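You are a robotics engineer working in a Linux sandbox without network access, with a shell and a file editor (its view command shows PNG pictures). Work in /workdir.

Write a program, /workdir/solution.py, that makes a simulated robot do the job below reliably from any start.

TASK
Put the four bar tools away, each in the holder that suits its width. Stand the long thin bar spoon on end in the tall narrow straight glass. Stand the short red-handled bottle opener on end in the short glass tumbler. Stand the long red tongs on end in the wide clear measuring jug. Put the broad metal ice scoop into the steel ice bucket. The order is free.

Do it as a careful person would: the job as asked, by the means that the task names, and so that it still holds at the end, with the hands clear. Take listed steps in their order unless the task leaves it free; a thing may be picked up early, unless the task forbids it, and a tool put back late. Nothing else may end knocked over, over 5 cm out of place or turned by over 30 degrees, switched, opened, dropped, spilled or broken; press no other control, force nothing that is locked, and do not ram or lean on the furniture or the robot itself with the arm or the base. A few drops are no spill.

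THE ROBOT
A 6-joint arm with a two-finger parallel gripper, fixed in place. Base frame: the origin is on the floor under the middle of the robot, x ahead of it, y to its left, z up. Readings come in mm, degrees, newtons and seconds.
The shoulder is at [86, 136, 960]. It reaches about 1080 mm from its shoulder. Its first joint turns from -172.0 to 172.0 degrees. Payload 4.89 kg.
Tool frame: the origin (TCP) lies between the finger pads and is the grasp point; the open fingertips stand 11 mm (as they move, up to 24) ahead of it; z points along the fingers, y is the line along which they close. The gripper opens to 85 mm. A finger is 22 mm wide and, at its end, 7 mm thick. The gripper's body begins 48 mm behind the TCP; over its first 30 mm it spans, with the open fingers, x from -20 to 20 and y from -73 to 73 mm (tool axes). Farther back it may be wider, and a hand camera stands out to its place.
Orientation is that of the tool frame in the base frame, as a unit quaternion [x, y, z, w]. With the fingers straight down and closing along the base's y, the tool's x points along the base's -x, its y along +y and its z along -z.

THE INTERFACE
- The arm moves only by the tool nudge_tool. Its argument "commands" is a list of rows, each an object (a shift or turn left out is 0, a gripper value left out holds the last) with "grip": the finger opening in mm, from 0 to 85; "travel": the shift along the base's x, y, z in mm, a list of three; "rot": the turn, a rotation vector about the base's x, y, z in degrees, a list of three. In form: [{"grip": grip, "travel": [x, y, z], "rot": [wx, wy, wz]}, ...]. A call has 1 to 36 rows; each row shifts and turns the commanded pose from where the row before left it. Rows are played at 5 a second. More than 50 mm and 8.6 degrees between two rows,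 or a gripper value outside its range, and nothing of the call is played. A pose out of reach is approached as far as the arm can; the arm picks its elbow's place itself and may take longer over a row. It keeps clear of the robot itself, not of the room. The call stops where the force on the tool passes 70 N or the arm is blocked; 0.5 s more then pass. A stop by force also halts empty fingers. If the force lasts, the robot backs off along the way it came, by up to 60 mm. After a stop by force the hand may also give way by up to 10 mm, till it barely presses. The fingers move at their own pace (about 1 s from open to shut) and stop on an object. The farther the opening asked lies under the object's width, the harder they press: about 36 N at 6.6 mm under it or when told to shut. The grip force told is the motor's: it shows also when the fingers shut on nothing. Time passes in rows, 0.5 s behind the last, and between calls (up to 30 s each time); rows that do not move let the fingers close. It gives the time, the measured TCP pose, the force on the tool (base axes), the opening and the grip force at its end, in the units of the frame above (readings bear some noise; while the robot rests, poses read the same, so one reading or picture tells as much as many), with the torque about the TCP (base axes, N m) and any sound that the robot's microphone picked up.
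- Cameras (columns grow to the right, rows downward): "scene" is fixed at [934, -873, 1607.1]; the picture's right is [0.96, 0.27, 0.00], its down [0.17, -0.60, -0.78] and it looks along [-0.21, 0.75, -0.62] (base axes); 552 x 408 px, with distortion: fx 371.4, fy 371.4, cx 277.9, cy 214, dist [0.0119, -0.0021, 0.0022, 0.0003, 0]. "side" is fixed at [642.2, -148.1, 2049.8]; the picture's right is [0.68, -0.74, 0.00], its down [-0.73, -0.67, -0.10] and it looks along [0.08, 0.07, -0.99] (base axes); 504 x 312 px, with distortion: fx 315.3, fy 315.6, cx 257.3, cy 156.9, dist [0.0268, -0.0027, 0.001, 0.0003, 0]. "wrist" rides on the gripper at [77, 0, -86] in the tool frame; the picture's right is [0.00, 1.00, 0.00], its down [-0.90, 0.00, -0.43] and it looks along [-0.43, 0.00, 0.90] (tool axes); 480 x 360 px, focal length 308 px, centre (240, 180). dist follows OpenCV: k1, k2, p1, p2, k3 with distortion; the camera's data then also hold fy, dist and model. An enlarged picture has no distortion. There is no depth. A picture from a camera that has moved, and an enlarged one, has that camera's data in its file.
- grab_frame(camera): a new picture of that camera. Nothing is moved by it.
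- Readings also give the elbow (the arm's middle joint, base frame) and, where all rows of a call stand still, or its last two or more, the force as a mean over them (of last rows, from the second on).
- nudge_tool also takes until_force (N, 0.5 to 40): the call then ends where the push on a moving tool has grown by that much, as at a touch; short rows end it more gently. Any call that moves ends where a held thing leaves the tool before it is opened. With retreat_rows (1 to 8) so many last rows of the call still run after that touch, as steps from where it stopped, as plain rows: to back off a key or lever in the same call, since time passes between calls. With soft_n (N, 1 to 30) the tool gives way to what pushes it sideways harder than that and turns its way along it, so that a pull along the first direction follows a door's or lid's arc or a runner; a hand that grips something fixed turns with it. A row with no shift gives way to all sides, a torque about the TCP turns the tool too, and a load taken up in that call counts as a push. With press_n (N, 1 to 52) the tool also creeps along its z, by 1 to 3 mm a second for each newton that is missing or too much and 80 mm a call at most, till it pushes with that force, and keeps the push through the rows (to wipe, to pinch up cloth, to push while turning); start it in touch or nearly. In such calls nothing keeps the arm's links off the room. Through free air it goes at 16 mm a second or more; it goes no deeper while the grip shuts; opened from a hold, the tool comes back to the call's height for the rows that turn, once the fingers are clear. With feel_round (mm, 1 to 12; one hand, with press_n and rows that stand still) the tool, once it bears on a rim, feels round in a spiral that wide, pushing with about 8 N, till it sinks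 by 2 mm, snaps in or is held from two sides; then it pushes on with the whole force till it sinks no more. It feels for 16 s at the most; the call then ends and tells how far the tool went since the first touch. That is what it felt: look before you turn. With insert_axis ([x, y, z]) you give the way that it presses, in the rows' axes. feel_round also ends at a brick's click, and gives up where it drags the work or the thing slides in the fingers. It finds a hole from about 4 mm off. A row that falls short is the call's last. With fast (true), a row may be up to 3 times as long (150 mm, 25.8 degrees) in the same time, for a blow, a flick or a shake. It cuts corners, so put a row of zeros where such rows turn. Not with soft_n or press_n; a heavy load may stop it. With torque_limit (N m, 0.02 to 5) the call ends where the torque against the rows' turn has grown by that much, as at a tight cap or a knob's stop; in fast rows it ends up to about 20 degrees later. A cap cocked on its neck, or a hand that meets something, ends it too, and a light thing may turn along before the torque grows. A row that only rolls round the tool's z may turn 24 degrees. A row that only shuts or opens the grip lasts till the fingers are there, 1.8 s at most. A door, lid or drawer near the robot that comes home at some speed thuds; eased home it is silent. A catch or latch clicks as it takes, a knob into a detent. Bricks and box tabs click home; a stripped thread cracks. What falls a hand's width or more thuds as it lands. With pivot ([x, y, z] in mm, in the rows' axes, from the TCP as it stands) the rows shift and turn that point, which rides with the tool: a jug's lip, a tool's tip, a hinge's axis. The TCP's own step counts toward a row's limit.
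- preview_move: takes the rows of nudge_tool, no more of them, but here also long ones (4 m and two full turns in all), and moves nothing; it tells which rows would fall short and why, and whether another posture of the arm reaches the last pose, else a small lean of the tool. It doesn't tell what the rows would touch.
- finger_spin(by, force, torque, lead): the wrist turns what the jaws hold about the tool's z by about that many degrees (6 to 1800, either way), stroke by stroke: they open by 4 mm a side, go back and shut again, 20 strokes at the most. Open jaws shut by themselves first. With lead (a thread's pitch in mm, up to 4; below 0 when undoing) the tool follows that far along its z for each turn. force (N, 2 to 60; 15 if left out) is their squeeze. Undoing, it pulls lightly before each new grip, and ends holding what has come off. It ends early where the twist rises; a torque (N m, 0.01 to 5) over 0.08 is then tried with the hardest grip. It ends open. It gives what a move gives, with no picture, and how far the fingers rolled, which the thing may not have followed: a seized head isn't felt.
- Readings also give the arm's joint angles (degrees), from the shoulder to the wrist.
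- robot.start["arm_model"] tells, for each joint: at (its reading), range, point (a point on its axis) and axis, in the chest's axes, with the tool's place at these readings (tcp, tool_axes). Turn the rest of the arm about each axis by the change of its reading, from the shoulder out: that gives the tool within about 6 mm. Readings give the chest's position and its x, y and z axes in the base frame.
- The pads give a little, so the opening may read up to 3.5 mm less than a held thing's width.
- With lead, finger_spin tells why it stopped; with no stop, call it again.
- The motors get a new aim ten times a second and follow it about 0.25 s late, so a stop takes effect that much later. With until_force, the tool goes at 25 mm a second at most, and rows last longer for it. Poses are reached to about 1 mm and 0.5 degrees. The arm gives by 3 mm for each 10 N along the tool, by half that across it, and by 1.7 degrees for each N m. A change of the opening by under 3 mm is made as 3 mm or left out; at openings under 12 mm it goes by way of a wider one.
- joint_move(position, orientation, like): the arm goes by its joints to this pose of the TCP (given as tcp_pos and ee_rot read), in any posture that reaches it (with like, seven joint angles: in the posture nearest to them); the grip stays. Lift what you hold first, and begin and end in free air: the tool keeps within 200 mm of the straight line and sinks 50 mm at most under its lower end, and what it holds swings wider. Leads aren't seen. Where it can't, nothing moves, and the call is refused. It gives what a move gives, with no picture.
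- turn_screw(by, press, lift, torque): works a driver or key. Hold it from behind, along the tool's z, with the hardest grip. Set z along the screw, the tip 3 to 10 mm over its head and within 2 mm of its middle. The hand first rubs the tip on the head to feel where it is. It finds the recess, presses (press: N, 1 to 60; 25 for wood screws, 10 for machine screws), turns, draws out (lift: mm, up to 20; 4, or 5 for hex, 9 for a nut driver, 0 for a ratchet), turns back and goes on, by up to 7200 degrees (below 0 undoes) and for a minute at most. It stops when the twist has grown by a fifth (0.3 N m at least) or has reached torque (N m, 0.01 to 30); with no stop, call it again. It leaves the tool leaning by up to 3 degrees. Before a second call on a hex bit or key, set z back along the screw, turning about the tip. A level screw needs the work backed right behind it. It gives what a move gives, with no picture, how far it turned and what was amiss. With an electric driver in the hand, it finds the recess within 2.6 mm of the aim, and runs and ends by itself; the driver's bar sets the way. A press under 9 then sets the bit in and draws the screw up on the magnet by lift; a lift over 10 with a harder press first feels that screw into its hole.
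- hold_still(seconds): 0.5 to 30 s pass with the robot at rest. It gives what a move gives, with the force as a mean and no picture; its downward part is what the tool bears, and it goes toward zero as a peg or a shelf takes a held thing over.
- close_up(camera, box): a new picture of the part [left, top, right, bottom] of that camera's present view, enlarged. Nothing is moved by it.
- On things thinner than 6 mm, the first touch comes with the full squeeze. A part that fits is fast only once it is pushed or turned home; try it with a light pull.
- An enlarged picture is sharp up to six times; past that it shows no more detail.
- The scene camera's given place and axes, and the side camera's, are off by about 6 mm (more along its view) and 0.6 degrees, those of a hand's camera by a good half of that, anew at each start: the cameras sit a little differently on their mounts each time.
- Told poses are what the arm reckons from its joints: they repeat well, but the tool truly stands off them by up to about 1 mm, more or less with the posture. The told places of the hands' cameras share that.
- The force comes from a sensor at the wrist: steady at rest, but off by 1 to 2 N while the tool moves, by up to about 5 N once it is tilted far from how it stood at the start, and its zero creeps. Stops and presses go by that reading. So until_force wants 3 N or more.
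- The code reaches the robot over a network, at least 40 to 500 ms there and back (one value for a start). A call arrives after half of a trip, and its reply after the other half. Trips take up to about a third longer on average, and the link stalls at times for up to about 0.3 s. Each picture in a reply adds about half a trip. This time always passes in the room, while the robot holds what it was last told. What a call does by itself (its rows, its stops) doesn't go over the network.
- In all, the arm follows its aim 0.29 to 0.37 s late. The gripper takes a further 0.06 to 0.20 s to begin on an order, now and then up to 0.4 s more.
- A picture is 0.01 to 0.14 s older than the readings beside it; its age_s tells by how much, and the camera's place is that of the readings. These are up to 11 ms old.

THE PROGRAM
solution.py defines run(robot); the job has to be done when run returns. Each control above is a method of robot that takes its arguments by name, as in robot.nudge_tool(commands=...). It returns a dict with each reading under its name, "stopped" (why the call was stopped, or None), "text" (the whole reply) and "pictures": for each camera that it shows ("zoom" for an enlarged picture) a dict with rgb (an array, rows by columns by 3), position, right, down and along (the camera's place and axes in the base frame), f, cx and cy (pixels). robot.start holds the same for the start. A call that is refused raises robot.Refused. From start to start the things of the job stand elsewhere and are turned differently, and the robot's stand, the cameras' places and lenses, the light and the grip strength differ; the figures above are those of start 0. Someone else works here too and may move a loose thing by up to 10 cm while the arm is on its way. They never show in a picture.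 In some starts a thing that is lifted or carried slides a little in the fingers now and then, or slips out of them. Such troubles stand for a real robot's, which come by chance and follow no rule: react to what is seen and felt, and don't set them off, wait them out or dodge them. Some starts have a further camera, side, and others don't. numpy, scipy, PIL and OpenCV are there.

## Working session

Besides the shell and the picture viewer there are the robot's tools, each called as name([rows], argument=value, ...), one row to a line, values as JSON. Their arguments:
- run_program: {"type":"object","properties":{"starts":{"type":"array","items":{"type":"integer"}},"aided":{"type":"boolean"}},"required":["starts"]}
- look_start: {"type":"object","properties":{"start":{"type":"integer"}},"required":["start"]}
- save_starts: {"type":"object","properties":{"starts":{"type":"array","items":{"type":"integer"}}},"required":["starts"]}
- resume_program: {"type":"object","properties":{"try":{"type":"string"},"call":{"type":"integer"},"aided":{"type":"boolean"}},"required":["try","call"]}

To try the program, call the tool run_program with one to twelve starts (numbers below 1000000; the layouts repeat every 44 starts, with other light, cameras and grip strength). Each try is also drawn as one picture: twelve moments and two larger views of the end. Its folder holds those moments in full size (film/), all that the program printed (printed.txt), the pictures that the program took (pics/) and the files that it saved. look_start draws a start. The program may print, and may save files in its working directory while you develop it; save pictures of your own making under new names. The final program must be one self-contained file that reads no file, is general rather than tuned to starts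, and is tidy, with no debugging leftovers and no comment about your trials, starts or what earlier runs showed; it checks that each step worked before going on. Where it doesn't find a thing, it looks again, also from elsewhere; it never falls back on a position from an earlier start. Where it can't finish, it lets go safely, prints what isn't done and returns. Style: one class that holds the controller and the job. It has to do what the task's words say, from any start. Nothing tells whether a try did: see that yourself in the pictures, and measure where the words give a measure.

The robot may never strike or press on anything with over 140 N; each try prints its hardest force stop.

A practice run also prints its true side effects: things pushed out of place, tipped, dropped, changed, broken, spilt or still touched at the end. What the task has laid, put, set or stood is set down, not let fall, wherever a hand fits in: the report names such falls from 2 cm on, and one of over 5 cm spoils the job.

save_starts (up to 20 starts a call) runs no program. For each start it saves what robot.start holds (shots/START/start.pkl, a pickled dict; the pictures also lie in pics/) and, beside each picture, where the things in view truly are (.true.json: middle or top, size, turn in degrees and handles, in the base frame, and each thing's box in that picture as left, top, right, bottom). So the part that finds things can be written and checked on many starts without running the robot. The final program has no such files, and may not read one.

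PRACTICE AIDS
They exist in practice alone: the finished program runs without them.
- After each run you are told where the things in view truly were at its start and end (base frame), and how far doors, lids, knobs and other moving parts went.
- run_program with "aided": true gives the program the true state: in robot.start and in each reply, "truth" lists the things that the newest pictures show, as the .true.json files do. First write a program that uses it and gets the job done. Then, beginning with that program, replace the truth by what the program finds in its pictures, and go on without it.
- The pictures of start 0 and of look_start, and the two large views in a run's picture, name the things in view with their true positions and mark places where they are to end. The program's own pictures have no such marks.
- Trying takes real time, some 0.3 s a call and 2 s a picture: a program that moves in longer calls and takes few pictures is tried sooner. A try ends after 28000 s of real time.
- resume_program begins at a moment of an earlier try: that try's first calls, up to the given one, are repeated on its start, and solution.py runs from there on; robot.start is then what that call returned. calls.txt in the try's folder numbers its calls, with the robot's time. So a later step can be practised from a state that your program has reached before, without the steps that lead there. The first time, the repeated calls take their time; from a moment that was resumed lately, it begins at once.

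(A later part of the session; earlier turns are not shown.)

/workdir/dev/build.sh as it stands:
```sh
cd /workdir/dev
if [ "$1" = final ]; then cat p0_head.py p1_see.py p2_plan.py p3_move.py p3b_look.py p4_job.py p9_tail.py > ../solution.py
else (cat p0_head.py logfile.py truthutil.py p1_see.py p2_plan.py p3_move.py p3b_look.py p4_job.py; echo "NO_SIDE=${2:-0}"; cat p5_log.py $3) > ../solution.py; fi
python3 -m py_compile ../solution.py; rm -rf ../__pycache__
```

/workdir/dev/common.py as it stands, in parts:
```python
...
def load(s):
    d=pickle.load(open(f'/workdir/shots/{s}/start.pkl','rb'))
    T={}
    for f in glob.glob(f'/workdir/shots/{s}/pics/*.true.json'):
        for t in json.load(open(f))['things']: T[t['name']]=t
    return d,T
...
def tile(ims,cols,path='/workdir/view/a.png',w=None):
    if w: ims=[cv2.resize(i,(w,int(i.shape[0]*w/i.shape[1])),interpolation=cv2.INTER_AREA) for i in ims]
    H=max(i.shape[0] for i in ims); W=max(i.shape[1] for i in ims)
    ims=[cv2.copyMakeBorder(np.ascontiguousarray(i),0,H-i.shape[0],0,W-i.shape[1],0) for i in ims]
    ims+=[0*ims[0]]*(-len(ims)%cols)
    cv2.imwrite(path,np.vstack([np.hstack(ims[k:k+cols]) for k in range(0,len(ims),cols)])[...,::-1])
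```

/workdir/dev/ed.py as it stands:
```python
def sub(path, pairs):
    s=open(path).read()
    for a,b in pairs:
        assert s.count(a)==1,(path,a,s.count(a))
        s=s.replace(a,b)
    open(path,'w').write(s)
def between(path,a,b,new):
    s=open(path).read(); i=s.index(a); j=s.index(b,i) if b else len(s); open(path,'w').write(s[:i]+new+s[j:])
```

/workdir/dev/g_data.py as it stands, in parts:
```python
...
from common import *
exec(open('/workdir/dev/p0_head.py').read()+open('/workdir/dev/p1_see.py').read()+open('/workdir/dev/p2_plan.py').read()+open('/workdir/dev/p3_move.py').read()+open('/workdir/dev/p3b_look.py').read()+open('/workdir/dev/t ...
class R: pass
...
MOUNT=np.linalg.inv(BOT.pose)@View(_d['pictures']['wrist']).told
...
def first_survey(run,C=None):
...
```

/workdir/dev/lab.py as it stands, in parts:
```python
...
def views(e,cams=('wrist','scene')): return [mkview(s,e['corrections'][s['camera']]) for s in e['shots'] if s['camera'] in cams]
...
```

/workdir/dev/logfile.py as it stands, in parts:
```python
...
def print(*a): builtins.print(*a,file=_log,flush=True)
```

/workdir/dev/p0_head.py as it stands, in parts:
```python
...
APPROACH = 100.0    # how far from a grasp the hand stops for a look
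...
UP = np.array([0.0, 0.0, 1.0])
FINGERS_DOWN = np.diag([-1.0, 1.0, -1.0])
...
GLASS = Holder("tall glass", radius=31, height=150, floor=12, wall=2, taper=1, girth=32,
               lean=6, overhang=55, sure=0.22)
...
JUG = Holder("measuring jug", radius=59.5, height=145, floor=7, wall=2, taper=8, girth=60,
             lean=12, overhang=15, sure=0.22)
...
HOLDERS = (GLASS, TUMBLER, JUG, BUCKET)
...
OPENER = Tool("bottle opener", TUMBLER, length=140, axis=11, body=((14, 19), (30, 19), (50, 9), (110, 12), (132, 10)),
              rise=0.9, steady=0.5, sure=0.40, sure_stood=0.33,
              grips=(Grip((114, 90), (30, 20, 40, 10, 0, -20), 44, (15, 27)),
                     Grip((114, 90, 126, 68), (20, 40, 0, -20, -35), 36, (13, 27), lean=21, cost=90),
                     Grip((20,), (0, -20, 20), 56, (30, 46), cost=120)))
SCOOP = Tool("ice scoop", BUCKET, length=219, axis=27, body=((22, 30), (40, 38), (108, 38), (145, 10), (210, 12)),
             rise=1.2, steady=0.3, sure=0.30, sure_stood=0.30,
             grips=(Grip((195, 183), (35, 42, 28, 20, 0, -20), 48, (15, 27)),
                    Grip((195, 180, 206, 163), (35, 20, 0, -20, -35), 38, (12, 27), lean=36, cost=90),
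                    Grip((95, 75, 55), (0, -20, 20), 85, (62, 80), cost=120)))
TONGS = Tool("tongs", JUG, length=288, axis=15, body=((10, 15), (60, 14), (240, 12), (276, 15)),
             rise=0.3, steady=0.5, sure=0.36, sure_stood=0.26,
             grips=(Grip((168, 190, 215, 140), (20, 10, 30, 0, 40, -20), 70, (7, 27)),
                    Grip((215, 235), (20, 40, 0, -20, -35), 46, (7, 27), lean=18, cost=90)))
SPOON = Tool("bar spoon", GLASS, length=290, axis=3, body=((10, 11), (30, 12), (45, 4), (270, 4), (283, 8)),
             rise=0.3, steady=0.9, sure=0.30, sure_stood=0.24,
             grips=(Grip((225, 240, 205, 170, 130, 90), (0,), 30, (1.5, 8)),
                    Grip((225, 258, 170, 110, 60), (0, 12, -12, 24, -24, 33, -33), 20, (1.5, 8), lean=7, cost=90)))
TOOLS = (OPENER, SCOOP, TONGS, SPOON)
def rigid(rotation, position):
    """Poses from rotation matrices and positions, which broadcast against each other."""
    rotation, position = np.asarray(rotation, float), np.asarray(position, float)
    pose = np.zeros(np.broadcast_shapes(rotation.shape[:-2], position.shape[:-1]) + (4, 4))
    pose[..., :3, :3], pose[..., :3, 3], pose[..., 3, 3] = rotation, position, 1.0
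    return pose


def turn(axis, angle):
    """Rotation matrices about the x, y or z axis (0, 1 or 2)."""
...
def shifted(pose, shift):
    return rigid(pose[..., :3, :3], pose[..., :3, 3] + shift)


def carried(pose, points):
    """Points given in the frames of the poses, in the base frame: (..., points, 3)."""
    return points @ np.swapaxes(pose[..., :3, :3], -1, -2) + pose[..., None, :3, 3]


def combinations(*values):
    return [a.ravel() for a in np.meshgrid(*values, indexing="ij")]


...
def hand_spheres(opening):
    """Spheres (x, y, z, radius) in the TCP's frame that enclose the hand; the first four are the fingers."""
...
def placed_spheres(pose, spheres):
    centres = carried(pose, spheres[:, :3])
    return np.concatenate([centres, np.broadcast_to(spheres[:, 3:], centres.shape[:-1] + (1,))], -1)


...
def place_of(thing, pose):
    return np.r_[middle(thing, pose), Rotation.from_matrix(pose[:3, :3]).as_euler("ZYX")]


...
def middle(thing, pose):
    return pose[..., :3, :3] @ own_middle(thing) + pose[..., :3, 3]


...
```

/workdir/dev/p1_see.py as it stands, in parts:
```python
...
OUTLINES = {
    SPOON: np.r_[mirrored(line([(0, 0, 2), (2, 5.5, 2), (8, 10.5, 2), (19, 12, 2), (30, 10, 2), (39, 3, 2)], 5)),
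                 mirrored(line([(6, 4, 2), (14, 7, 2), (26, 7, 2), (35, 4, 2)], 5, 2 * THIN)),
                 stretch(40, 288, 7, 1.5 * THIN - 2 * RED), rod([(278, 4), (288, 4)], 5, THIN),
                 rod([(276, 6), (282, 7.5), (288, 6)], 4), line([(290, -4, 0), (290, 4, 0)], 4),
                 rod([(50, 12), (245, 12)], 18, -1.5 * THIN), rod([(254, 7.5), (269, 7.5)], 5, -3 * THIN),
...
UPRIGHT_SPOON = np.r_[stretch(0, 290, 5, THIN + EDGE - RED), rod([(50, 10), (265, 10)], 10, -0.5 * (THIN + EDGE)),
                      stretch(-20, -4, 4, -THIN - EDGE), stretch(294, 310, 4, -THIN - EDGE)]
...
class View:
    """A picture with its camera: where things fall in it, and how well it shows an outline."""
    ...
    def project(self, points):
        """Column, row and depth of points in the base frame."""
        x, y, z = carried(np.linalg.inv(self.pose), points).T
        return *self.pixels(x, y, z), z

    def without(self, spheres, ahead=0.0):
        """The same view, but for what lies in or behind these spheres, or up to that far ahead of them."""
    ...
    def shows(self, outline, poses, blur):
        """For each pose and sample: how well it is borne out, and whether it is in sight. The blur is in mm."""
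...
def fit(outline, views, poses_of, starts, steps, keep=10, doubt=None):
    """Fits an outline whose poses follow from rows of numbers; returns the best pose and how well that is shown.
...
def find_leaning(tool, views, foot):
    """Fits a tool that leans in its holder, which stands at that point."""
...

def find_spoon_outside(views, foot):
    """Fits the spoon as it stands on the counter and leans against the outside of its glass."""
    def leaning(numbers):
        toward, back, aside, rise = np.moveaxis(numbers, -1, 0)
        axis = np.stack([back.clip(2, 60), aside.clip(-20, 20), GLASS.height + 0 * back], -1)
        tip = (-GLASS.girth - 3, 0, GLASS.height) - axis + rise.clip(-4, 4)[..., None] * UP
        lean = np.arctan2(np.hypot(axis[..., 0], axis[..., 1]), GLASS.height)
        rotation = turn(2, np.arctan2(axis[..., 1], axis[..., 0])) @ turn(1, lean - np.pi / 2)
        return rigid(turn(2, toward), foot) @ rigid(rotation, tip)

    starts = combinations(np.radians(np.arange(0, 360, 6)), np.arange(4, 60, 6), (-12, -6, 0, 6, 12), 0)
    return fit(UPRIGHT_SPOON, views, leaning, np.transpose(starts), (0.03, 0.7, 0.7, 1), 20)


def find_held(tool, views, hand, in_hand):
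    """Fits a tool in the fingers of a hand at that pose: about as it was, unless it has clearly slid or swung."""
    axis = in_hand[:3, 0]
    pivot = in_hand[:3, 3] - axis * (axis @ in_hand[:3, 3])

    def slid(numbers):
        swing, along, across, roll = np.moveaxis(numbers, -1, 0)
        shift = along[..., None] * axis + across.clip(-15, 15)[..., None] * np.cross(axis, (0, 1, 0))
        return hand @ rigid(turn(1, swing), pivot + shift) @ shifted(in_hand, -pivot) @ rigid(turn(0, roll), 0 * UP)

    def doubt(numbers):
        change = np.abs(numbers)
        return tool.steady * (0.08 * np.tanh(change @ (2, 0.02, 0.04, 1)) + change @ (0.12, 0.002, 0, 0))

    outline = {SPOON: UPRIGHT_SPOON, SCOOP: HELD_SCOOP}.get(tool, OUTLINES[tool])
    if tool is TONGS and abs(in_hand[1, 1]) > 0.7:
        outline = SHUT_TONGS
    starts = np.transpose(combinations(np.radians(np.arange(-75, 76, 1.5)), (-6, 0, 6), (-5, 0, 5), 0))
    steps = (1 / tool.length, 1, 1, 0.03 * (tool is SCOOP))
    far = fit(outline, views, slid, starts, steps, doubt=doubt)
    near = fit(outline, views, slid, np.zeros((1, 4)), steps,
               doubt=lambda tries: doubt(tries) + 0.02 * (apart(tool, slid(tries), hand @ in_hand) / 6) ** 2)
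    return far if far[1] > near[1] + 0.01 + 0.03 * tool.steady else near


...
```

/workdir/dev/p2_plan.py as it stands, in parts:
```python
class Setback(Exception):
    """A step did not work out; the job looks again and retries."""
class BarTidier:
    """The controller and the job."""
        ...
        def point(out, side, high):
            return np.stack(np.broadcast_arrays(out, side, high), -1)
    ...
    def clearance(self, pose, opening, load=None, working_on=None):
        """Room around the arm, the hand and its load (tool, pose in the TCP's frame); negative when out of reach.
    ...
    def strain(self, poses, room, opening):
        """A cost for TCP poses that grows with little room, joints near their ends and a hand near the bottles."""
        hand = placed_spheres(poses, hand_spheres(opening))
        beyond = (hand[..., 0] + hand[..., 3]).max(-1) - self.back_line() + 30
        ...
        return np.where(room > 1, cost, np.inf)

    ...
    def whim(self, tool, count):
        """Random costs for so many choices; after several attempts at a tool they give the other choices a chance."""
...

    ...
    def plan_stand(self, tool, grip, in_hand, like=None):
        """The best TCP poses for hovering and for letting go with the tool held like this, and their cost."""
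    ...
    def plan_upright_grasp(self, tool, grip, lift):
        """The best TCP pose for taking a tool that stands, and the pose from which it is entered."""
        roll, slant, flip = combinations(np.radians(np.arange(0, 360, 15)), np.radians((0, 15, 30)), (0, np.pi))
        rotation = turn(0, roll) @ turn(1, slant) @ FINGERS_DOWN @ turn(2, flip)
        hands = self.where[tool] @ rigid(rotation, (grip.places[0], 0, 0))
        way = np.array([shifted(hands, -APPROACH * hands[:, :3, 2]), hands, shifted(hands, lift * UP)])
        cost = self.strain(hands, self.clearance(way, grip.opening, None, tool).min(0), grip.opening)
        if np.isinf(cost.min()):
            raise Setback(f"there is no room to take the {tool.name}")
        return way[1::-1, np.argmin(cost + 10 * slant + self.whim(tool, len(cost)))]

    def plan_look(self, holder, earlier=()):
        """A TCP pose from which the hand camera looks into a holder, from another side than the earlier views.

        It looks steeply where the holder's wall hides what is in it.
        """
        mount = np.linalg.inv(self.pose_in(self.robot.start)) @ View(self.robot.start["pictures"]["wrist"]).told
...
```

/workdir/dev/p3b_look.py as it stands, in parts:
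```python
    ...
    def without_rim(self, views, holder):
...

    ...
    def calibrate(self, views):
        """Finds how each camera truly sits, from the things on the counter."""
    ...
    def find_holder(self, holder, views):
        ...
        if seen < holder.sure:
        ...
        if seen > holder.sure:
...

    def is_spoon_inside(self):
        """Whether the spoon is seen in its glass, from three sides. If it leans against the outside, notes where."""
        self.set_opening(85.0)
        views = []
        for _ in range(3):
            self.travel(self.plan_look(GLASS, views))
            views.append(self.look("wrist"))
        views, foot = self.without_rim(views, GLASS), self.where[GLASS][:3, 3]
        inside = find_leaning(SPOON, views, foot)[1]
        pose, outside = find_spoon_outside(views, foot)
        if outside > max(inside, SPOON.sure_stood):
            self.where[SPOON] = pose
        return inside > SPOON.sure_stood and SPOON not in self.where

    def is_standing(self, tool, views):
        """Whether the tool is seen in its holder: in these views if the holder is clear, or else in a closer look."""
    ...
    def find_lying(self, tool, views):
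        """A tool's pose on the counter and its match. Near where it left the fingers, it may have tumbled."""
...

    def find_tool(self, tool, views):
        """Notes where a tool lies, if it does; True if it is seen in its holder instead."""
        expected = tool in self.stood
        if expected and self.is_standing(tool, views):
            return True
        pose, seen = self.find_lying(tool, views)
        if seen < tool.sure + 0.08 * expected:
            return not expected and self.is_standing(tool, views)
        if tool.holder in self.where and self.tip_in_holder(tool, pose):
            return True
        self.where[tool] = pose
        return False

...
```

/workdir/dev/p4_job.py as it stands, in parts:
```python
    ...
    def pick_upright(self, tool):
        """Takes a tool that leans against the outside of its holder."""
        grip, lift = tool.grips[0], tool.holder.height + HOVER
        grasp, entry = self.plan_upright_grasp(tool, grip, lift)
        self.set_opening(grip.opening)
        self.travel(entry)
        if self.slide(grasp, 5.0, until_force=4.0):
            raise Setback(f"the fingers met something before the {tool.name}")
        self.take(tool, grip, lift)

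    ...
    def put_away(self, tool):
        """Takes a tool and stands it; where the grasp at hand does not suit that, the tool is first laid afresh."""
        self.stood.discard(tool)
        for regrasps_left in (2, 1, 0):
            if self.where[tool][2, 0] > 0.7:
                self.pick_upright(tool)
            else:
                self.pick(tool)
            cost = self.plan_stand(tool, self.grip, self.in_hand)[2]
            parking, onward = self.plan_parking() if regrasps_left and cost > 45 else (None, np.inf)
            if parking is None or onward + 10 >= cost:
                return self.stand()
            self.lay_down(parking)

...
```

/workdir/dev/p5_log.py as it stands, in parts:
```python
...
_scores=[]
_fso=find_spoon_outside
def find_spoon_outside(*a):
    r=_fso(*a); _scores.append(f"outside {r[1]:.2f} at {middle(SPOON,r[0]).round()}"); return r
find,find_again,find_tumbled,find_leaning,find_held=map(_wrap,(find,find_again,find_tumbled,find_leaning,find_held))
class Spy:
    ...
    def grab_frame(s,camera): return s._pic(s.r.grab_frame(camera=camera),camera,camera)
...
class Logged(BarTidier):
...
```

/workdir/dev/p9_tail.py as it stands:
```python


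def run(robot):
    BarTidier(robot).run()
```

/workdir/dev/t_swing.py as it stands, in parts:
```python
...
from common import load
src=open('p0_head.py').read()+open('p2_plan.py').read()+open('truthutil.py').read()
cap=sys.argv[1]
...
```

```bash
cd /workdir/dev; mkdir -p v6; cp p*.py v6/; cat > e1.py <<'E'
from ed import sub
s=open('p1_see.py').read()
a=s.index('def find_spoon_outside'); b=s.index('def find_held')
new='''def find_propped(tool, views, holder, foot):
    """Fits a tool that stands on the counter and leans against the outside of a holder, which stands at that point."""
    height = min(holder.height, 0.8 * tool.length)
    reach = np.sqrt((0.95 * tool.length) ** 2 - height ** 2)

    def propped(numbers):
        toward, back, aside, rise, roll, flip = np.moveaxis(numbers, -1, 0)
        back, rise = back.clip(2, reach), rise.clip(-4, 2 * tool.axis)
        aside = aside.clip(-20 - back / 3, 20 + back / 3)
        lean = np.arctan2(np.hypot(back, aside), height - rise)
        end = np.stack([-holder.girth - tool.axis / np.cos(lean) - back, -aside, rise], -1)
        rotation = turn(2, np.arctan2(aside, back)) @ turn(1, lean - np.pi / 2)
        way_up = rigid(turn(1, flip * np.pi) @ turn(0, roll), flip[..., None] * (tool.length, 0, 0))
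        return rigid(turn(2, toward), foot) @ rigid(rotation, end) @ way_up

    if tool is SPOON:
        outline, step, rolls, flips = UPRIGHT_SPOON, 6, 0, 0
    else:
        outline, step, rolls, flips = OUTLINES[tool], 12, np.radians((0, 90, 180, 270)), (0, 1)
    starts = combinations(np.radians(np.arange(0, 360, step)), np.arange(4, reach, step), (-2, -1, 0, 1, 2),
                          tool.axis, rolls, flips)
    starts[2] = starts[2] * (6 + starts[1] / 10)
    return fit(outline, views, propped, np.transpose(starts), (1 / holder.girth, 1, 1, 1, 0.04, 0), 20)


'''
open('p1_see.py','w').write(s[:a]+new+s[b:])
E
PYTHONPATH=. python3 e1.py
cat > o_data.py <<'E'
from g_data import *
def sweeps(run):
    """All 15-view sweeps of a final run, as lists of picture names."""
    P=f'/workdir/runs/{run}/pics/'
    names=sorted([f[:-4] for f in os.listdir(P) if f.endswith('wrist.png') and not f.startswith('000')],key=lambda f:int(f.split('_')[0]))
    J=[json.load(open(P+n+'.json')) for n in names]
    hands=[rigid(np.transpose([j['right'],j['down'],j['along']]),j['position'])@np.linalg.inv(MOUNT) for j in J]
    z=np.array([h[2,3] for h in hands]); out=[]; k=0
    while k+15<=len(z):
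        if np.abs(z[k:k+15]-np.r_[[1340]*4,[1350]*11]).max()<3: out.append(names[k:k+15]); k+=15
        else: k+=1
    return out
def views_of(run,names,c):
    P=f'/workdir/runs/{run}/pics/'; out=[]
    for n in names:
        v=View(dict(json.load(open(P+n+'.json')),rgb=cv2.imread(P+n+'.png')[...,::-1].copy()),c)
        out.append(v.without(placed_spheres(v.told@np.linalg.inv(MOUNT),hand_spheres(85))[:12]))
    return out
def corr(run):
    C={}
    for f in glob.glob('/workdir/dev/gcal*.pkl'): C.update(pickle.load(open(f,'rb')))
    if run not in C:
        V=first_survey(run); b=BarTidier(_r); b.fixed_cameras=lambda: []
        b.calibrate(V); C[run]=b.corrections; pickle.dump({run:b.corrections},open(f'/workdir/dev/gcal_{run}.pkl','wb'))
    return C[run]['wrist']
from g_data import _r
def draw(views,items,n=6):
    ims=[]
    sc=[v.shows(items[0][0],items[0][1][None],4.)[1].mean() for v in views]
    for k in np.argsort(sc)[::-1][:n]:
        v=views[k]; im=cv2.resize(v.rgb,None,fx=3,fy=3,interpolation=cv2.INTER_CUBIC)
        for (o,p),col in zip(items,((0,255,0),(0,100,255),(255,255,0))):
            u,w,z=v.project(carried(p,o[o[:,7]>0,:3]))
            for a,b in zip(u,w): cv2.circle(im,(int(3*a+1.5),int(3*b+1.5)),2,col,-1)
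        u,w,z=v.project(carried(items[0][1],items[0][0][:,:3].mean(0,keepdims=True)))
        x0=int(np.clip(3*u[0]-250,0,im.shape[1]-500)); y0=int(np.clip(3*w[0]-250,0,im.shape[0]-500))
        ims.append(im[y0:y0+500,x0:x0+500])
    tile(ims,3)
E
cat > o_243.py <<'E'
from o_data import *
run='040_start243'; S=sweeps(run); print([s[0] for s in S]); c=corr(run)
for s in S[4:]:
    V=views_of(run,s,c); b=BarTidier(_r)
    for h in HOLDERS: b.find_holder(h,V)
    foot=b.where[JUG][:3,3]; W=b.without_rim(V,JUG)
    t=time.time(); pi,si=find_leaning(TONGS,W,foot); t1=time.time(); po,so=find_propped(TONGS,W,JUG,foot); t2=time.time()
    print(s[0],foot.round(),'in',round(si,3),'out',round(so,3),place_of(TONGS,po).round(2),po[:3,3].round(),round(t1-t,1),round(t2-t1,1))
draw(V,[(OUTLINES[TONGS],po),(OUTLINES[TONGS],pi)])
E
python3 o_243.py
```

```text
['003_wrist', '131_wrist', '184_wrist', '235_wrist', '286_wrist', '351_wrist', '422_wrist']Traceback (most recent call last):
  File "/workdir/dev/o_243.py", line 4, in <module>
    V=views_of(run,s,c); b=BarTidier(_r)
                                     ^^
NameError: name '_r' is not defined
```

View /workdir/view/a.png

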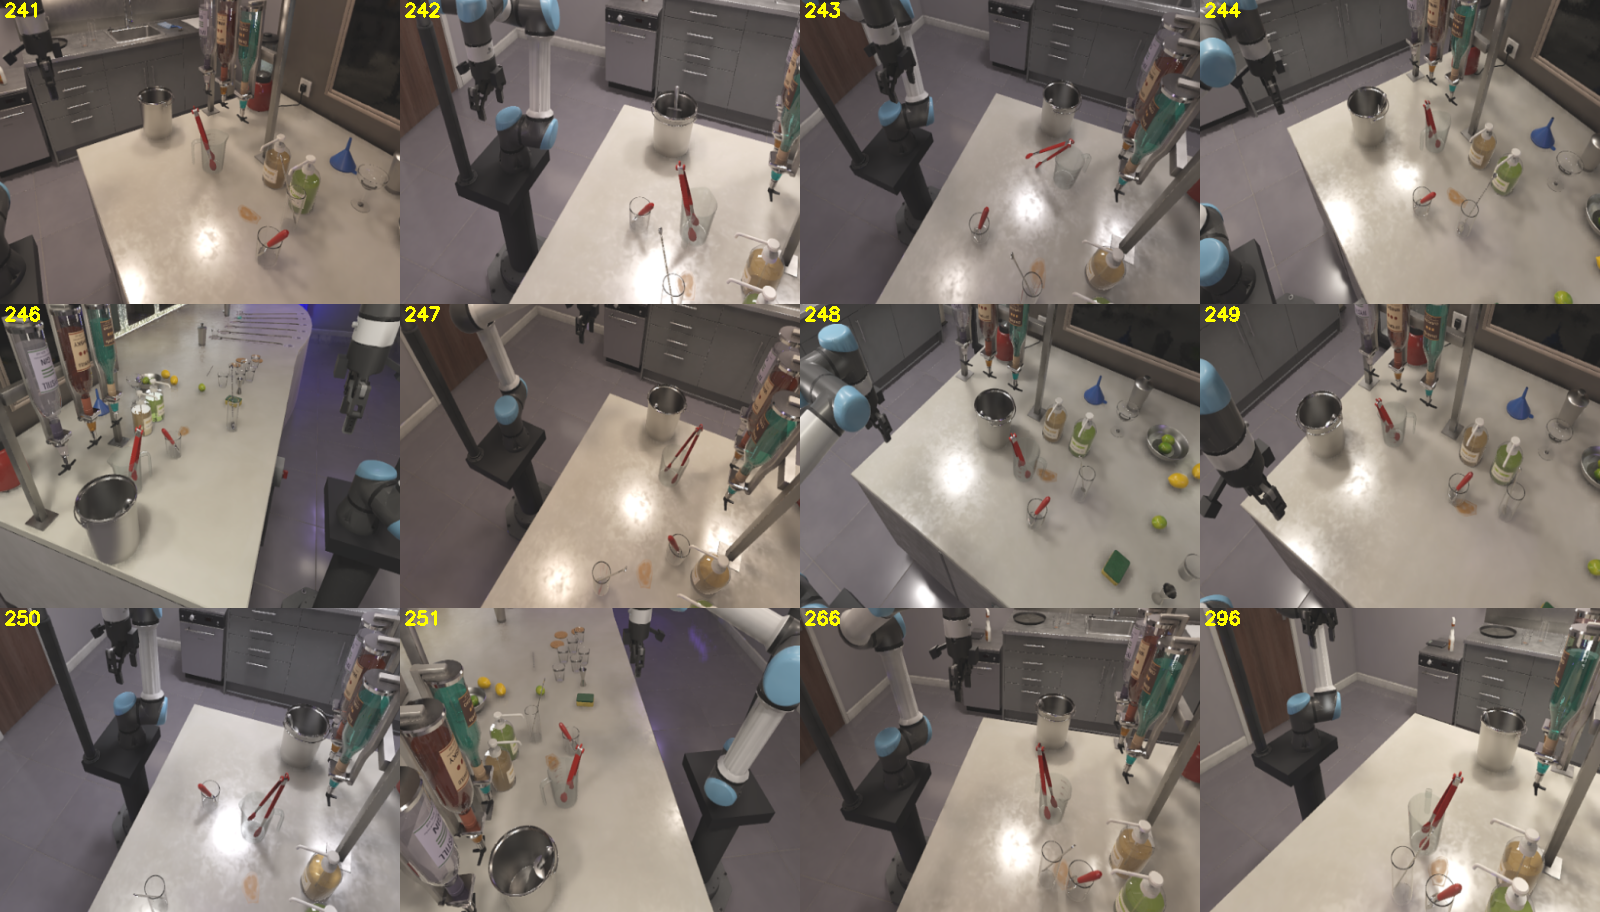

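```bash
cd /workdir/dev; cat >> o_data.py <<'E'
def bot(): return BarTidier(_r)
E
sed -i 's/BarTidier(_r)/bot()/' o_243.py; python3 o_243.py
```

```text
['003_wrist', '131_wrist', '184_wrist', '235_wrist', '286_wrist', '351_wrist', '422_wrist']
286_wrist [929. 119. 850.] in 0.284 out 0.648 [ 8.4349e+02  1.1120e+02  9.8583e+02 -1.7000e-01 -9.2000e-01  1.7400e+00] [758. 126. 871.] 1.0 1.8
351_wrist [928. 119. 850.] in 0.325 out 0.649 [ 8.4304e+02  1.1127e+02  9.8550e+02 -1.7000e-01 -9.3000e-01  1.7400e+00] [758. 126. 870.] 1.2 1.3
422_wrist [929. 119. 850.] in 0.286 out 0.645 [ 8.4383e+02  1.1133e+02  9.8616e+02 -1.7000e-01 -9.2000e-01  1.7300e+00] [758. 126. 872.] 0.9 1.8
```

View /workdir/view/a.png

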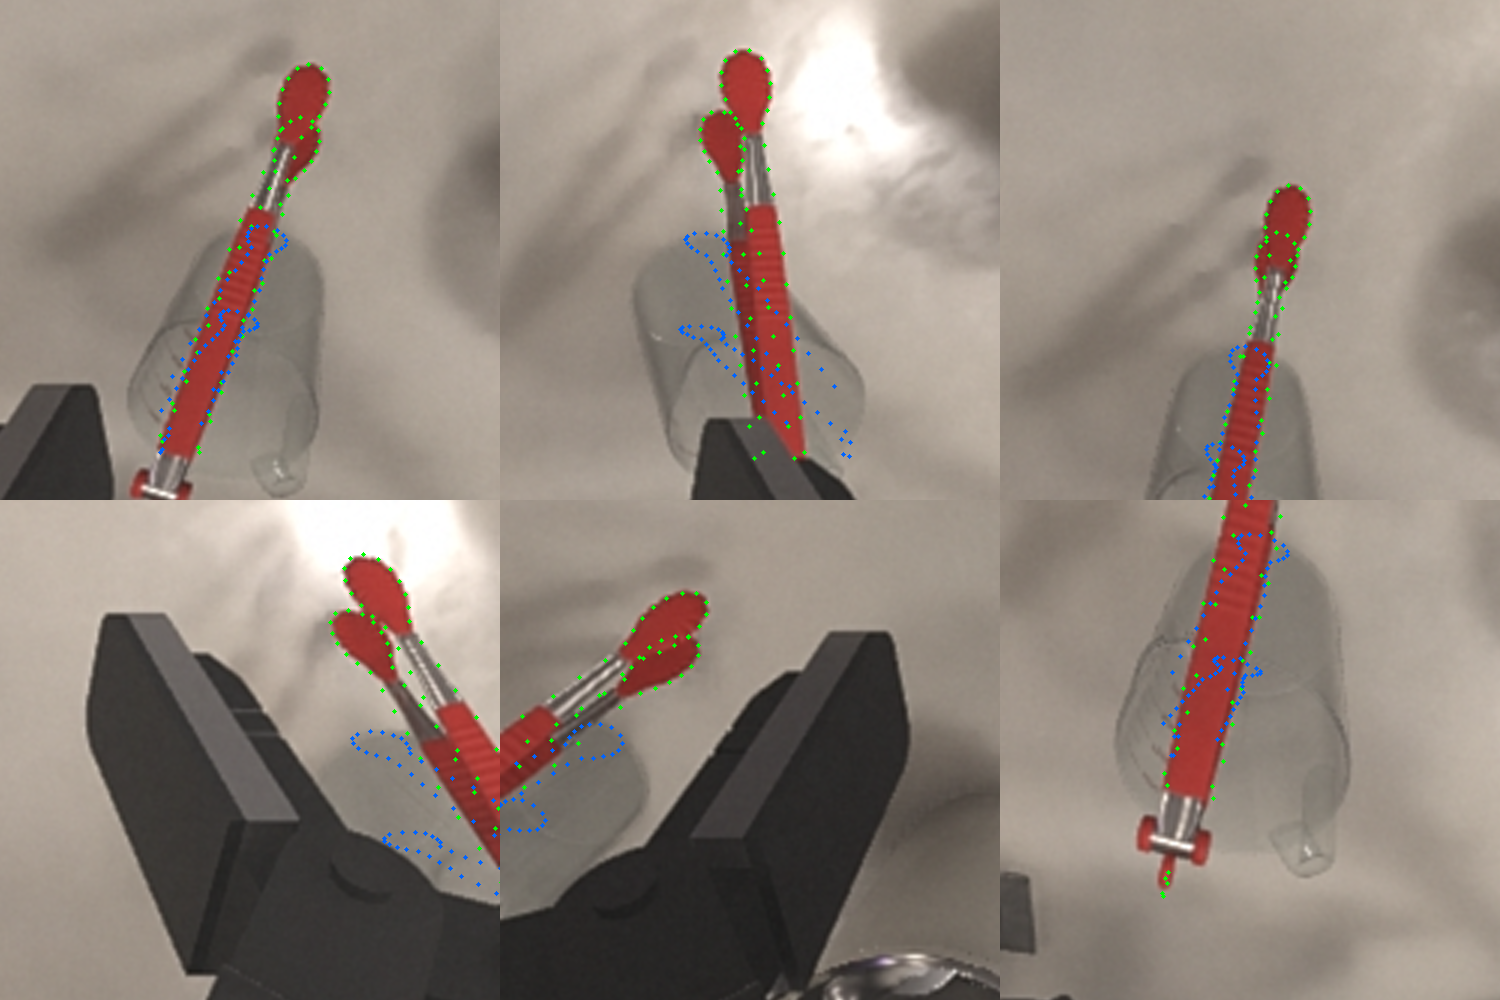

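```bash
cd /workdir/dev; cat > o_fp.py <<'E'
from o_data import *
cv2.setNumThreads(1)
k=int(sys.argv[1]); runs=[r for r in FINAL if r[:3] in ('036','039','040')][k::2]
for run in runs:
    S=sweeps(run); c=corr(run)
    V=views_of(run,S[-1],c); b=bot()
    for h in HOLDERS: b.find_holder(h,V)
    row=[]
    for t in TOOLS:
        if t.holder not in b.where: row.append('-'); continue
        si=find_leaning(t,b.without_rim(V,t.holder),b.where[t.holder][:3,3])[1]
        so={h:find_propped(t,b.without_rim(V,h),h,b.where[h][:3,3])[1] for h in HOLDERS if h in b.where}
        own=so.pop(t.holder); h=max(so,key=so.get)
        row.append(f"{t.name[-5:]} in {si:.2f} own {own:.2f} {h.name[-3:]} {so[h]:.2f}")
    print(run[-3:],' | '.join(row),flush=True)
E
export OMP_NUM_THREADS=1 OPENBLAS_NUM_THREADS=1; (timeout 560 python3 o_fp.py 0 > /tmp/fp0.txt 2>&1 &) ; timeout 560 python3 o_fp.py 1 > /tmp/fp1.txt 2>&1; sleep 5; cat /tmp/fp0.txt /tmp/fp1.txt
```

```text
225 pener in 0.45 own 0.16 jug 0.29 | scoop in 0.31 own 0.16 jug 0.28 | tongs in 0.63 own 0.31 ket 0.15 | spoon in 0.30 own 0.19 jug 0.23
235 pener in 0.45 own 0.19 jug 0.26 | scoop in 0.27 own 0.18 ass 0.26 | tongs in 0.61 own 0.32 ler 0.23 | spoon in 0.25 own 0.23 ket 0.20
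227 - | scoop in 0.25 own 0.19 ass 0.24 | tongs in 0.34 own 0.23 ass 0.17 | spoon in 0.16 own 0.22 jug 0.25
238 pener in 0.62 own 0.40 jug 0.26 | scoop in 0.46 own 0.20 jug 0.26 | tongs in 0.60 own 0.30 ler 0.22 | spoon in 0.24 own 0.17 ket 0.25
Traceback (most recent call last):
  File "/workdir/dev/o_fp.py", line 6, in <module>
    V=views_of(run,S[-1],c); b=bot()
                   ~^^^^
IndexError: list index out of range
```

```bash
cd /workdir/dev; pkill -f o_fp.py; sed -i 's/    S=sweeps(run); c=corr(run)/    S=sweeps(run)\n    if len(S)<2: print(run,"no sweeps",len(S)); continue\n    c=corr(run)/; s/("036","039","040")/("039","040")/; s/(.036.,.039.,.040.)/("039","040")/' o_fp.py; export OMP_NUM_THREADS=1 OPENBLAS_NUM_THREADS=1; (timeout 570 python3 o_fp.py 0 > /tmp/fp0.txt 2>&1 &) ; timeout 570 python3 o_fp.py 1 > /tmp/fp1.txt 2>&1; sleep 5; cat /tmp/fp0.txt /tmp/fp1.txt
```

```text
226 pener in 0.52 own 0.19 ass 0.24 | scoop in 0.30 own 0.26 jug 0.25 | tongs in 0.47 own 0.13 ket 0.16 | spoon in 0.35 own 0.20 ket 0.29
229 pener in 0.59 own 0.24 ass 0.24 | scoop in 0.35 own 0.23 ass 0.22 | tongs in 0.49 own 0.16 ket 0.17 | spoon in 0.33 own 0.24 ket 0.20
231 pener in 0.45 own 0.20 jug 0.22 | scoop in 0.37 own 0.18 ler 0.25 | tongs in 0.53 own 0.15 ket 0.14 | spoon in 0.33 own 0.24 ket 0.31
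233 pener in 0.50 own 0.40 ket 0.19 | scoop in 0.31 own 0.20 ler 0.28 | tongs in 0.49 own 0.09 ler 0.16 | spoon in 0.28 own 0.19 ler 0.29
236 pener in 0.57 own 0.23 jug 0.19 | scoop in 0.35 own 0.13 jug 0.26 | tongs in 0.49 own 0.17 ler 0.15 | spoon in 0.34 own 0.20 jug 0.27
239 pener in 0.62 own 0.28 jug 0.28 | scoop in 0.25 own 0.19 jug 0.23 | tongs in 0.65 own 0.26 ket 0.28 | spoon in 0.30 own 0.15 ket 0.20
241 pener in 0.60 own 0.43 jug 0.23 | scoop in 0.37 own 0.19 jug 0.22 | tongs in 0.51 own 0.13 ler 0.18 | spoon in 0.23 own 0.22 jug 0.23
243 pener in 0.59 own 0.22 jug 0.39 | scoop in 0.32 own 0.17 ass 0.25 | tongs in 0.29 own 0.64 ler 0.17 | spoon in 0.37 own 0.23 ket 0.21
246 pener in 0.62 own 0.42 jug 0.24 | scoop in 0.27 own 0.15 ler 0.22 | tongs in 0.51 own 0.15 ler 0.20 | spoon in 0.36 own 0.22 ket 0.20
248 pener in 0.62 own 0.32 jug 0.22 | scoop in 0.18 own 0.16 jug 0.26 | tongs in 0.45 own 0.20 ass 0.23 | spoon in 0.33 own 0.19 jug 0.27
250 pener in 0.53 own 0.26 jug 0.28 | scoop in 0.32 own 0.19 jug 0.25 | tongs in 0.67 own 0.36 ler 0.15 | spoon in 0.30 own 0.28 ket 0.31
266 - | scoop in 0.49 own 0.18 jug 0.21 | tongs in 0.46 own 0.14 ass 0.20 | spoon in 0.21 own 0.15 ket 0.29
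228 pener in 0.59 own 0.31 jug 0.29 | scoop in 0.50 own 0.19 ler 0.24 | tongs in 0.49 own 0.19 ler 0.21 | spoon in 0.29 own 0.28 jug 0.37
230 pener in 0.67 own 0.43 jug 0.26 | scoop in 0.30 own 0.16 ler 0.20 | tongs in 0.55 own 0.15 ler 0.21 | spoon in 0.36 own 0.23 ket 0.21
232 pener in 0.58 own 0.17 ket 0.19 | scoop in 0.29 own 0.24 ler 0.25 | tongs in 0.46 own 0.13 ass 0.19 | spoon in 0.38 own 0.24 ler 0.20
234 pener in 0.60 own 0.40 jug 0.29 | scoop in 0.23 own 0.20 jug 0.27 | tongs in 0.56 own 0.23 ler 0.20 | spoon in 0.29 own 0.27 ket 0.23
237 pener in 0.60 own 0.37 ket 0.21 | scoop in 0.19 own 0.19 ler 0.23 | tongs in 0.52 own 0.14 ler 0.21 | spoon in 0.35 own 0.19 ket 0.28
271 pener in 0.57 own 0.19 ass 0.23 | scoop in 0.24 own 0.17 ass 0.24 | tongs in 0.48 own 0.18 ass 0.16 | spoon in 0.26 own 0.29 jug 0.24
242 pener in 0.63 own 0.37 ket 0.33 | scoop in 0.49 own 0.22 ass 0.24 | tongs in 0.53 own 0.15 ass 0.16 | spoon in 0.39 own 0.25 ket 0.32
244 pener in 0.67 own 0.37 jug 0.24 | scoop in 0.49 own 0.15 ass 0.22 | tongs in 0.48 own 0.17 ass 0.23 | spoon in 0.25 own 0.21 jug 0.32
247 pener in 0.47 own 0.33 jug 0.30 | scoop in 0.41 own 0.24 ler 0.26 | tongs in 0.63 own 0.33 ket 0.16 | spoon in 0.34 own 0.21 ket 0.31
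249 pener in 0.60 own 0.41 jug 0.21 | scoop in 0.46 own 0.18 ler 0.30 | tongs in 0.44 own 0.14 ler 0.23 | spoon in 0.26 own 0.22 ler 0.23
251 pener in 0.64 own 0.46 ass 0.25 | scoop in 0.28 own 0.15 jug 0.21 | tongs in 0.51 own 0.15 ass 0.24 | spoon in 0.34 own 0.25 ket 0.29
296 - | scoop in 0.24 own 0.18 jug 0.20 | tongs in 0.63 own 0.32 ket 0.15 | spoon in 0.27 own 0.19 ket 0.21
```

```bash
cd /workdir/dev; cat > e2.py <<'E'
from ed import sub
sub('p3b_look.py',[
("        pose, outside = find_spoon_outside(views, foot)\n","        pose, outside = find_propped(SPOON, views, GLASS, foot)\n"),
('''    def find_tool(self, tool, views):
        """Notes where a tool lies, if it does; True if it is seen in its holder instead."""
        expected = tool in self.stood
        if expected and self.is_standing(tool, views):
            return True
        pose, seen = self.find_lying(tool, views)
''','''    def find_outside(self, tool, views):
        """The pose and match of a tool that leans against the outside of a holder near where it left the fingers."""
        best = None, 0.0
        if tool is SPOON or tool not in self.left_at:
            return best
        inside = find_leaning(tool, self.without_rim(views, tool.holder), self.where[tool.holder][:3, 3])[1]
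        for holder, where in self.where.items():
            if holder in HOLDERS and np.linalg.norm(where[:2, 3] - self.left_at[tool]) < holder.girth + tool.length:
                pose, seen = find_propped(tool, self.without_rim(views, holder), holder, where[:3, 3])
                if seen > max(inside, best[1] + 0.06):
                    best = pose, seen - 0.06
        return best

    def find_tool(self, tool, views):
        """Notes where a tool lies or leans, if it does; True if it is seen in its holder instead."""
        outside = self.find_outside(tool, views)
        expected = tool in self.stood and outside[1] < tool.sure
        if expected and self.is_standing(tool, views):
            return True
        pose, seen = max(self.find_lying(tool, views), outside, key=lambda found: found[1])
''')])
sub('p2_plan.py',[
('''        """The best TCP pose for taking a tool that stands, and the pose from which it is entered."""
        roll, slant, flip = combinations(np.radians(np.arange(0, 360, 15)), np.radians((0, 15, 30)), (0, np.pi))
        rotation = turn(0, roll) @ turn(1, slant) @ FINGERS_DOWN @ turn(2, flip)
        hands = self.where[tool] @ rigid(rotation, (grip.places[0], 0, 0))
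        way = np.array([shifted(hands, -APPROACH * hands[:, :3, 2]), hands, shifted(hands, lift * UP)])
        cost = self.strain(hands, self.clearance(way, grip.opening, None, tool).min(0), grip.opening)
        if np.isinf(cost.min()):
            raise Setback(f"there is no room to take the {tool.name}")
        return way[1::-1, np.argmin(cost + 10 * slant + self.whim(tool, len(cost)))]
''','''        """The best TCP pose for taking a tool that stands, and the pose from which it is entered."""
        place, roll, slant, flip = combinations(grip.places, np.radians(np.arange(0, 360, 15)),
                                                np.radians((0, 15, 30)), (0, np.pi))
        grasps = rigid(turn(0, roll) @ turn(1, slant) @ FINGERS_DOWN @ turn(2, flip), np.outer(place, (1, 0, 0)))
        hands = self.where[tool] @ grasps
        way = np.array([shifted(hands, -APPROACH * hands[:, :3, 2]), hands, shifted(hands, lift * UP)])
        cost = self.strain(hands, self.clearance(way, grip.opening, None, tool).min(0), grip.opening)
        if np.isinf(cost.min()):
            raise Setback(f"there is no room to take the {tool.name}")
        cost += 0.15 * np.abs(place - place[0]) + 10 * slant + self.whim(tool, len(cost))
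        if tool is TONGS:
            cost += 20 * np.abs(np.sin(roll)) + 100 * np.abs(np.sin(2 * roll))
        return way[1::-1, min(np.argsort(cost)[:16], key=lambda k: cost[k] + min(
            self.plan_stand(tool, grip, np.linalg.inv(grasps[k]))[2], 100))]
''')])
sub('p4_job.py',[("            if self.where[tool][2, 0] > 0.7:\n","            if abs(self.where[tool][2, 0]) > 0.45:\n"),
('"""Takes a tool that leans against the outside of its holder."""','"""Takes a tool that leans against the outside of a holder."""')])
sub('p5_log.py',[('''_fso=find_spoon_outside
def find_spoon_outside(*a):
    r=_fso(*a); _scores.append(f"outside {r[1]:.2f} at {middle(SPOON,r[0]).round()}"); return r''','''_fso=find_propped
def find_propped(*a):
    r=_fso(*a); _scores.append(f"propped({a[0].name[-5:]},{a[2].name[-3:]}) {r[1]:.2f}"+(f" at {place_of(a[0],r[0]).round(1)}" if r[1]>a[0].sure else '')); return r''')])
E
PYTHONPATH=. python3 e2.py; cat ed.py; cat sum.sh; cat x_arr.py | head -30; cat logfile.py
```

```text
def sub(path, pairs):
    s=open(path).read()
    for a,b in pairs:
        assert s.count(a)==1,(path,a,s.count(a))
        s=s.replace(a,b)
    open(path,'w').write(s)
def between(path,a,b,new):
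    s=open(path).read(); i=s.index(a); j=s.index(b,i) if b else len(s); open(path,'w').write(s[:i]+new+s[j:])
for d in "$@"; do echo "## $d: $(grep -E '^# .* survey' $d/log.txt | head -1 | cut -d'|' -f1 | cut -d' ' -f5-) ... $(grep -E '^# .* survey' $d/log.txt | tail -1 | cut -d'|' -f1 | grep -oE ':in' | wc -l) in, t=$(grep -E '^# ' $d/log.txt | tail -1 | cut -d' ' -f2)"; grep -E 'Setback|Not done' $d/log.txt | tr '\n' ' ' | cut -c1-600; echo; done | grep -v '^$'

class Arr(Logged):
    def travel(self,goal):
        way=self.route(goal); stopped=self.follow(way); e=np.linalg.norm(self.pose[:3,3]-goal[:3,3])
        r=self.reading; np.set_printoptions(precision=0,suppress=True,linewidth=200)
        if e>2.5:
            print('OFF',round(e,1),'rot',np.degrees(Rotation.from_matrix(self.pose[:3,:3]@goal[:3,:3].T).magnitude()).round(1),r['joint angles'],np.degrees(self.joints(goal)[0]),r['text'])
            print(np.degrees(self.joints(way)[0]))
        if stopped or e>6: raise Setback(f"the arm did not arrive ({stopped})")
def run(robot):
    Arr(robot).run()
_log=open('log.txt','w')
import builtins
def print(*a): builtins.print(*a,file=_log,flush=True)
```

save_starts(starts=[243])

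```text
shots/243: start.pkl, pics/000_scene.true.json, pics/000_wrist.true.json, pics/000_side.true.json
```

```bash
cd /workdir/dev; python3 - <<'E'
from common import *
d,T=load(243)
am={k:np.asarray(v).tolist() for k,v in d['arm_model'].items()}
open('x_res.py','w').write(f'''
class Wrap:
    def __init__(s,robot):
        s.r=robot; s.Refused=robot.Refused
        s.start=dict(robot.start,arm_model={am!r},pictures={{c:robot.grab_frame(camera=c)['pictures'][c] for c in ('scene','side','wrist')}})
        s.start['chest position']={list(map(float,d['chest position']))!r}
    def __getattr__(s,k): return getattr(s.r,k)
def run(robot):
    b=Logged(Wrap(robot)); b.left_at[TONGS]=np.array([830.,110.]); b.stood|={{OPENER,SCOOP,TONGS}}
    b.run()
''')
E
sh build.sh dev 0 x_res.py; sed -n 243,247p ../runs/040_start243/calls.txt
```

```text
243 511.8 s nudge_tool
244 517.3 s nudge_tool
245 519.9 s nudge_tool
246 524.1 s nudge_tool
247 524.3 s grab_frame
```

resume_program(try="040_start243", call=246, aided=false)

```text
start 243: the program ran to its end; ended at 842 s after 153 calls; force stops 0; side effects: none; picture: runs/042_start243/film.png
truly, at the start (base frame, mm): bar spoon middle [755.0, -185.0, 854.0], turned 90.0 degrees; tall glass middle [914.0, -368.0, 925.0], turned 15.0 degrees; bottle opener middle [614.0, -140.0, 862.0], turned -22.0 degrees; tumbler middle [665.0, -252.0, 896.0], turned 19.0 degrees; tongs middle [507.0, 64.0, 865.0], turned -140.0 degrees; measuring jug middle [934.0, 127.0, 922.0], turned 36.0 degrees; ice scoop middle [497.0, 311.0, 871.0], turned 120.0 degrees; ice bucket middle [811.0, 404.0, 945.0], turned 83.0 degrees
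truly, at the end (base frame, mm): bar spoon middle [888.0, -366.0, 1000.0], turned -2.0 degrees; tall glass middle [914.0, -368.0, 925.0], turned 15.0 degrees; bottle opener middle [667.0, -244.0, 923.0], turned -109.0 degrees; tumbler middle [665.0, -252.0, 896.0], turned 19.0 degrees; tongs middle [913.0, 120.0, 988.0], turned -159.0 degrees; measuring jug middle [941.0, 128.0, 922.0], turned 35.0 degrees; ice scoop middle [796.0, 369.0, 952.0], turned -120.0 degrees; ice bucket middle [811.0, 404.0, 945.0], turned 83.0 degrees
truly, parts that move: ice bucket handle turns from 93 (shut) to -93 (open) degrees: 93 at the start, 93 to 93 on the way, 93 at the end; bar power switch turns from 0 (shut) to 90 (open) degrees: 90 at the start, 90 to 90 on the way, 90 at the end; gantry gin push bar slides from 0 (shut) to 12 (open) mm: -0 at the start, -0 to -0 on the way, -0 at the end; gantry whisky push bar slides from 0 (shut) to 12 (open) mm: -0 at the start, -0 to -0 on the way, -0 at the end; gantry curacao push bar slides from 0 (shut) to 12 (open) mm: -0 at the start, -0 to -0 on the way, -0 at the end; sugar syrup pump slides from 0 (shut) to 18 (open) mm: -0 at the start, -0 to -0 on the way, -0 at the end; lime cordial pump slides from 0 (shut) to 18 (open) mm: -0 at the start, -0 to -0 on the way, -0 at the end
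```

```bash
cd /workdir/runs/042_start243; grep -v '^  [0-9]' log.txt | cut -c1-520
```

```text
# 602 survey None glass:- mbler:- g jug:- ucket:- pener:in scoop:in tongs:- spoon:- mem311 cpu31 | find(glass) 0.43 find(mbler) 0.36 find(g jug) 0.34 find(ucket) 0.31 find(pener) 0.25 find(scoop) 0.19 find(tongs) 0.21 find(spoon) 0.43 find(glass) 0.47 find(mbler) 0.41 find(g jug) 0.39 find(ucket) 0.35 find_leaning(tongs) 0.29 propped(tongs,jug) 0.63 at [ 8.422e+02  1.111e+02  9.867e+02 -2.000e-01 -9.000e-01 -1.400e+00] propped(tongs,ket) 0.14 find(tongs) 0.21 find_tumbled(tongs) 0.24 find_leaning(scoop) 0.47 find_l
# 628 held tongs tip shift [-6. -0.  6.] holder 0  | find_again(g jug) 0.44 find_held(tongs) 0.54
# 632 held tongs tip shift [-1.  0. -0.] holder 0  | find_again(g jug) 0.33 find_held(tongs) 0.48
# 643 held tongs tip shift [ 2. -0. -3.] holder 0  | find_again(g jug) 0.34 find_held(tongs) 0.36
# 656 after tongs True true None | find_leaning(tongs) 0.24 find_leaning(tongs) 0.36
# 663 pre spoon shift 2 err - | find_again(spoon) 0.40
# 673 landed spoon shift 1 err - | find_again(spoon) 0.35
== bar spoon u 129.0 a -0.0 U lean 0.0 family 0 w 4.1
# 698 pre spoon shift 1 err - | find_again(spoon) 0.47
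# 708 landed spoon shift 1 err - | find_again(spoon) 0.27
== bar spoon u 225.0 a -0.0 U lean 0.0 family 0 w 4.1
# 718 held spoon tip shift [-0.  0.  1.] holder 0  | find_again(glass) 0.52 find_held(spoon) 0.38
# 722 held spoon tip shift [-1.  0. -1.] holder 0  | find_again(glass) 0.52 find_held(spoon) 0.38
# 733 held spoon tip shift [-0. -0. -0.] holder 0  | find_again(glass) 0.55 find_held(spoon) 0.30
# 754 after spoon True true None | find_leaning(spoon) 0.35 propped(spoon,ass) 0.16
# 833 after spoon True true None | find_again(glass) 0.45 find_again(mbler) 0.44 find_again(g jug) 0.41 find_again(ucket) 0.35 find_leaning(tongs) 0.30 propped(tongs,jug) 0.21 propped(tongs,ket) 0.15 find_leaning(tongs) 0.30 find_leaning(scoop) 0.41 find_leaning(pener) 0.57 find_leaning(spoon) 0.40 propped(spoon,ass) 0.22
# 833 survey None glass:- mbler:- g jug:- ucket:- pener:in scoop:in tongs:in spoon:in mem311 cpu56 | 
```

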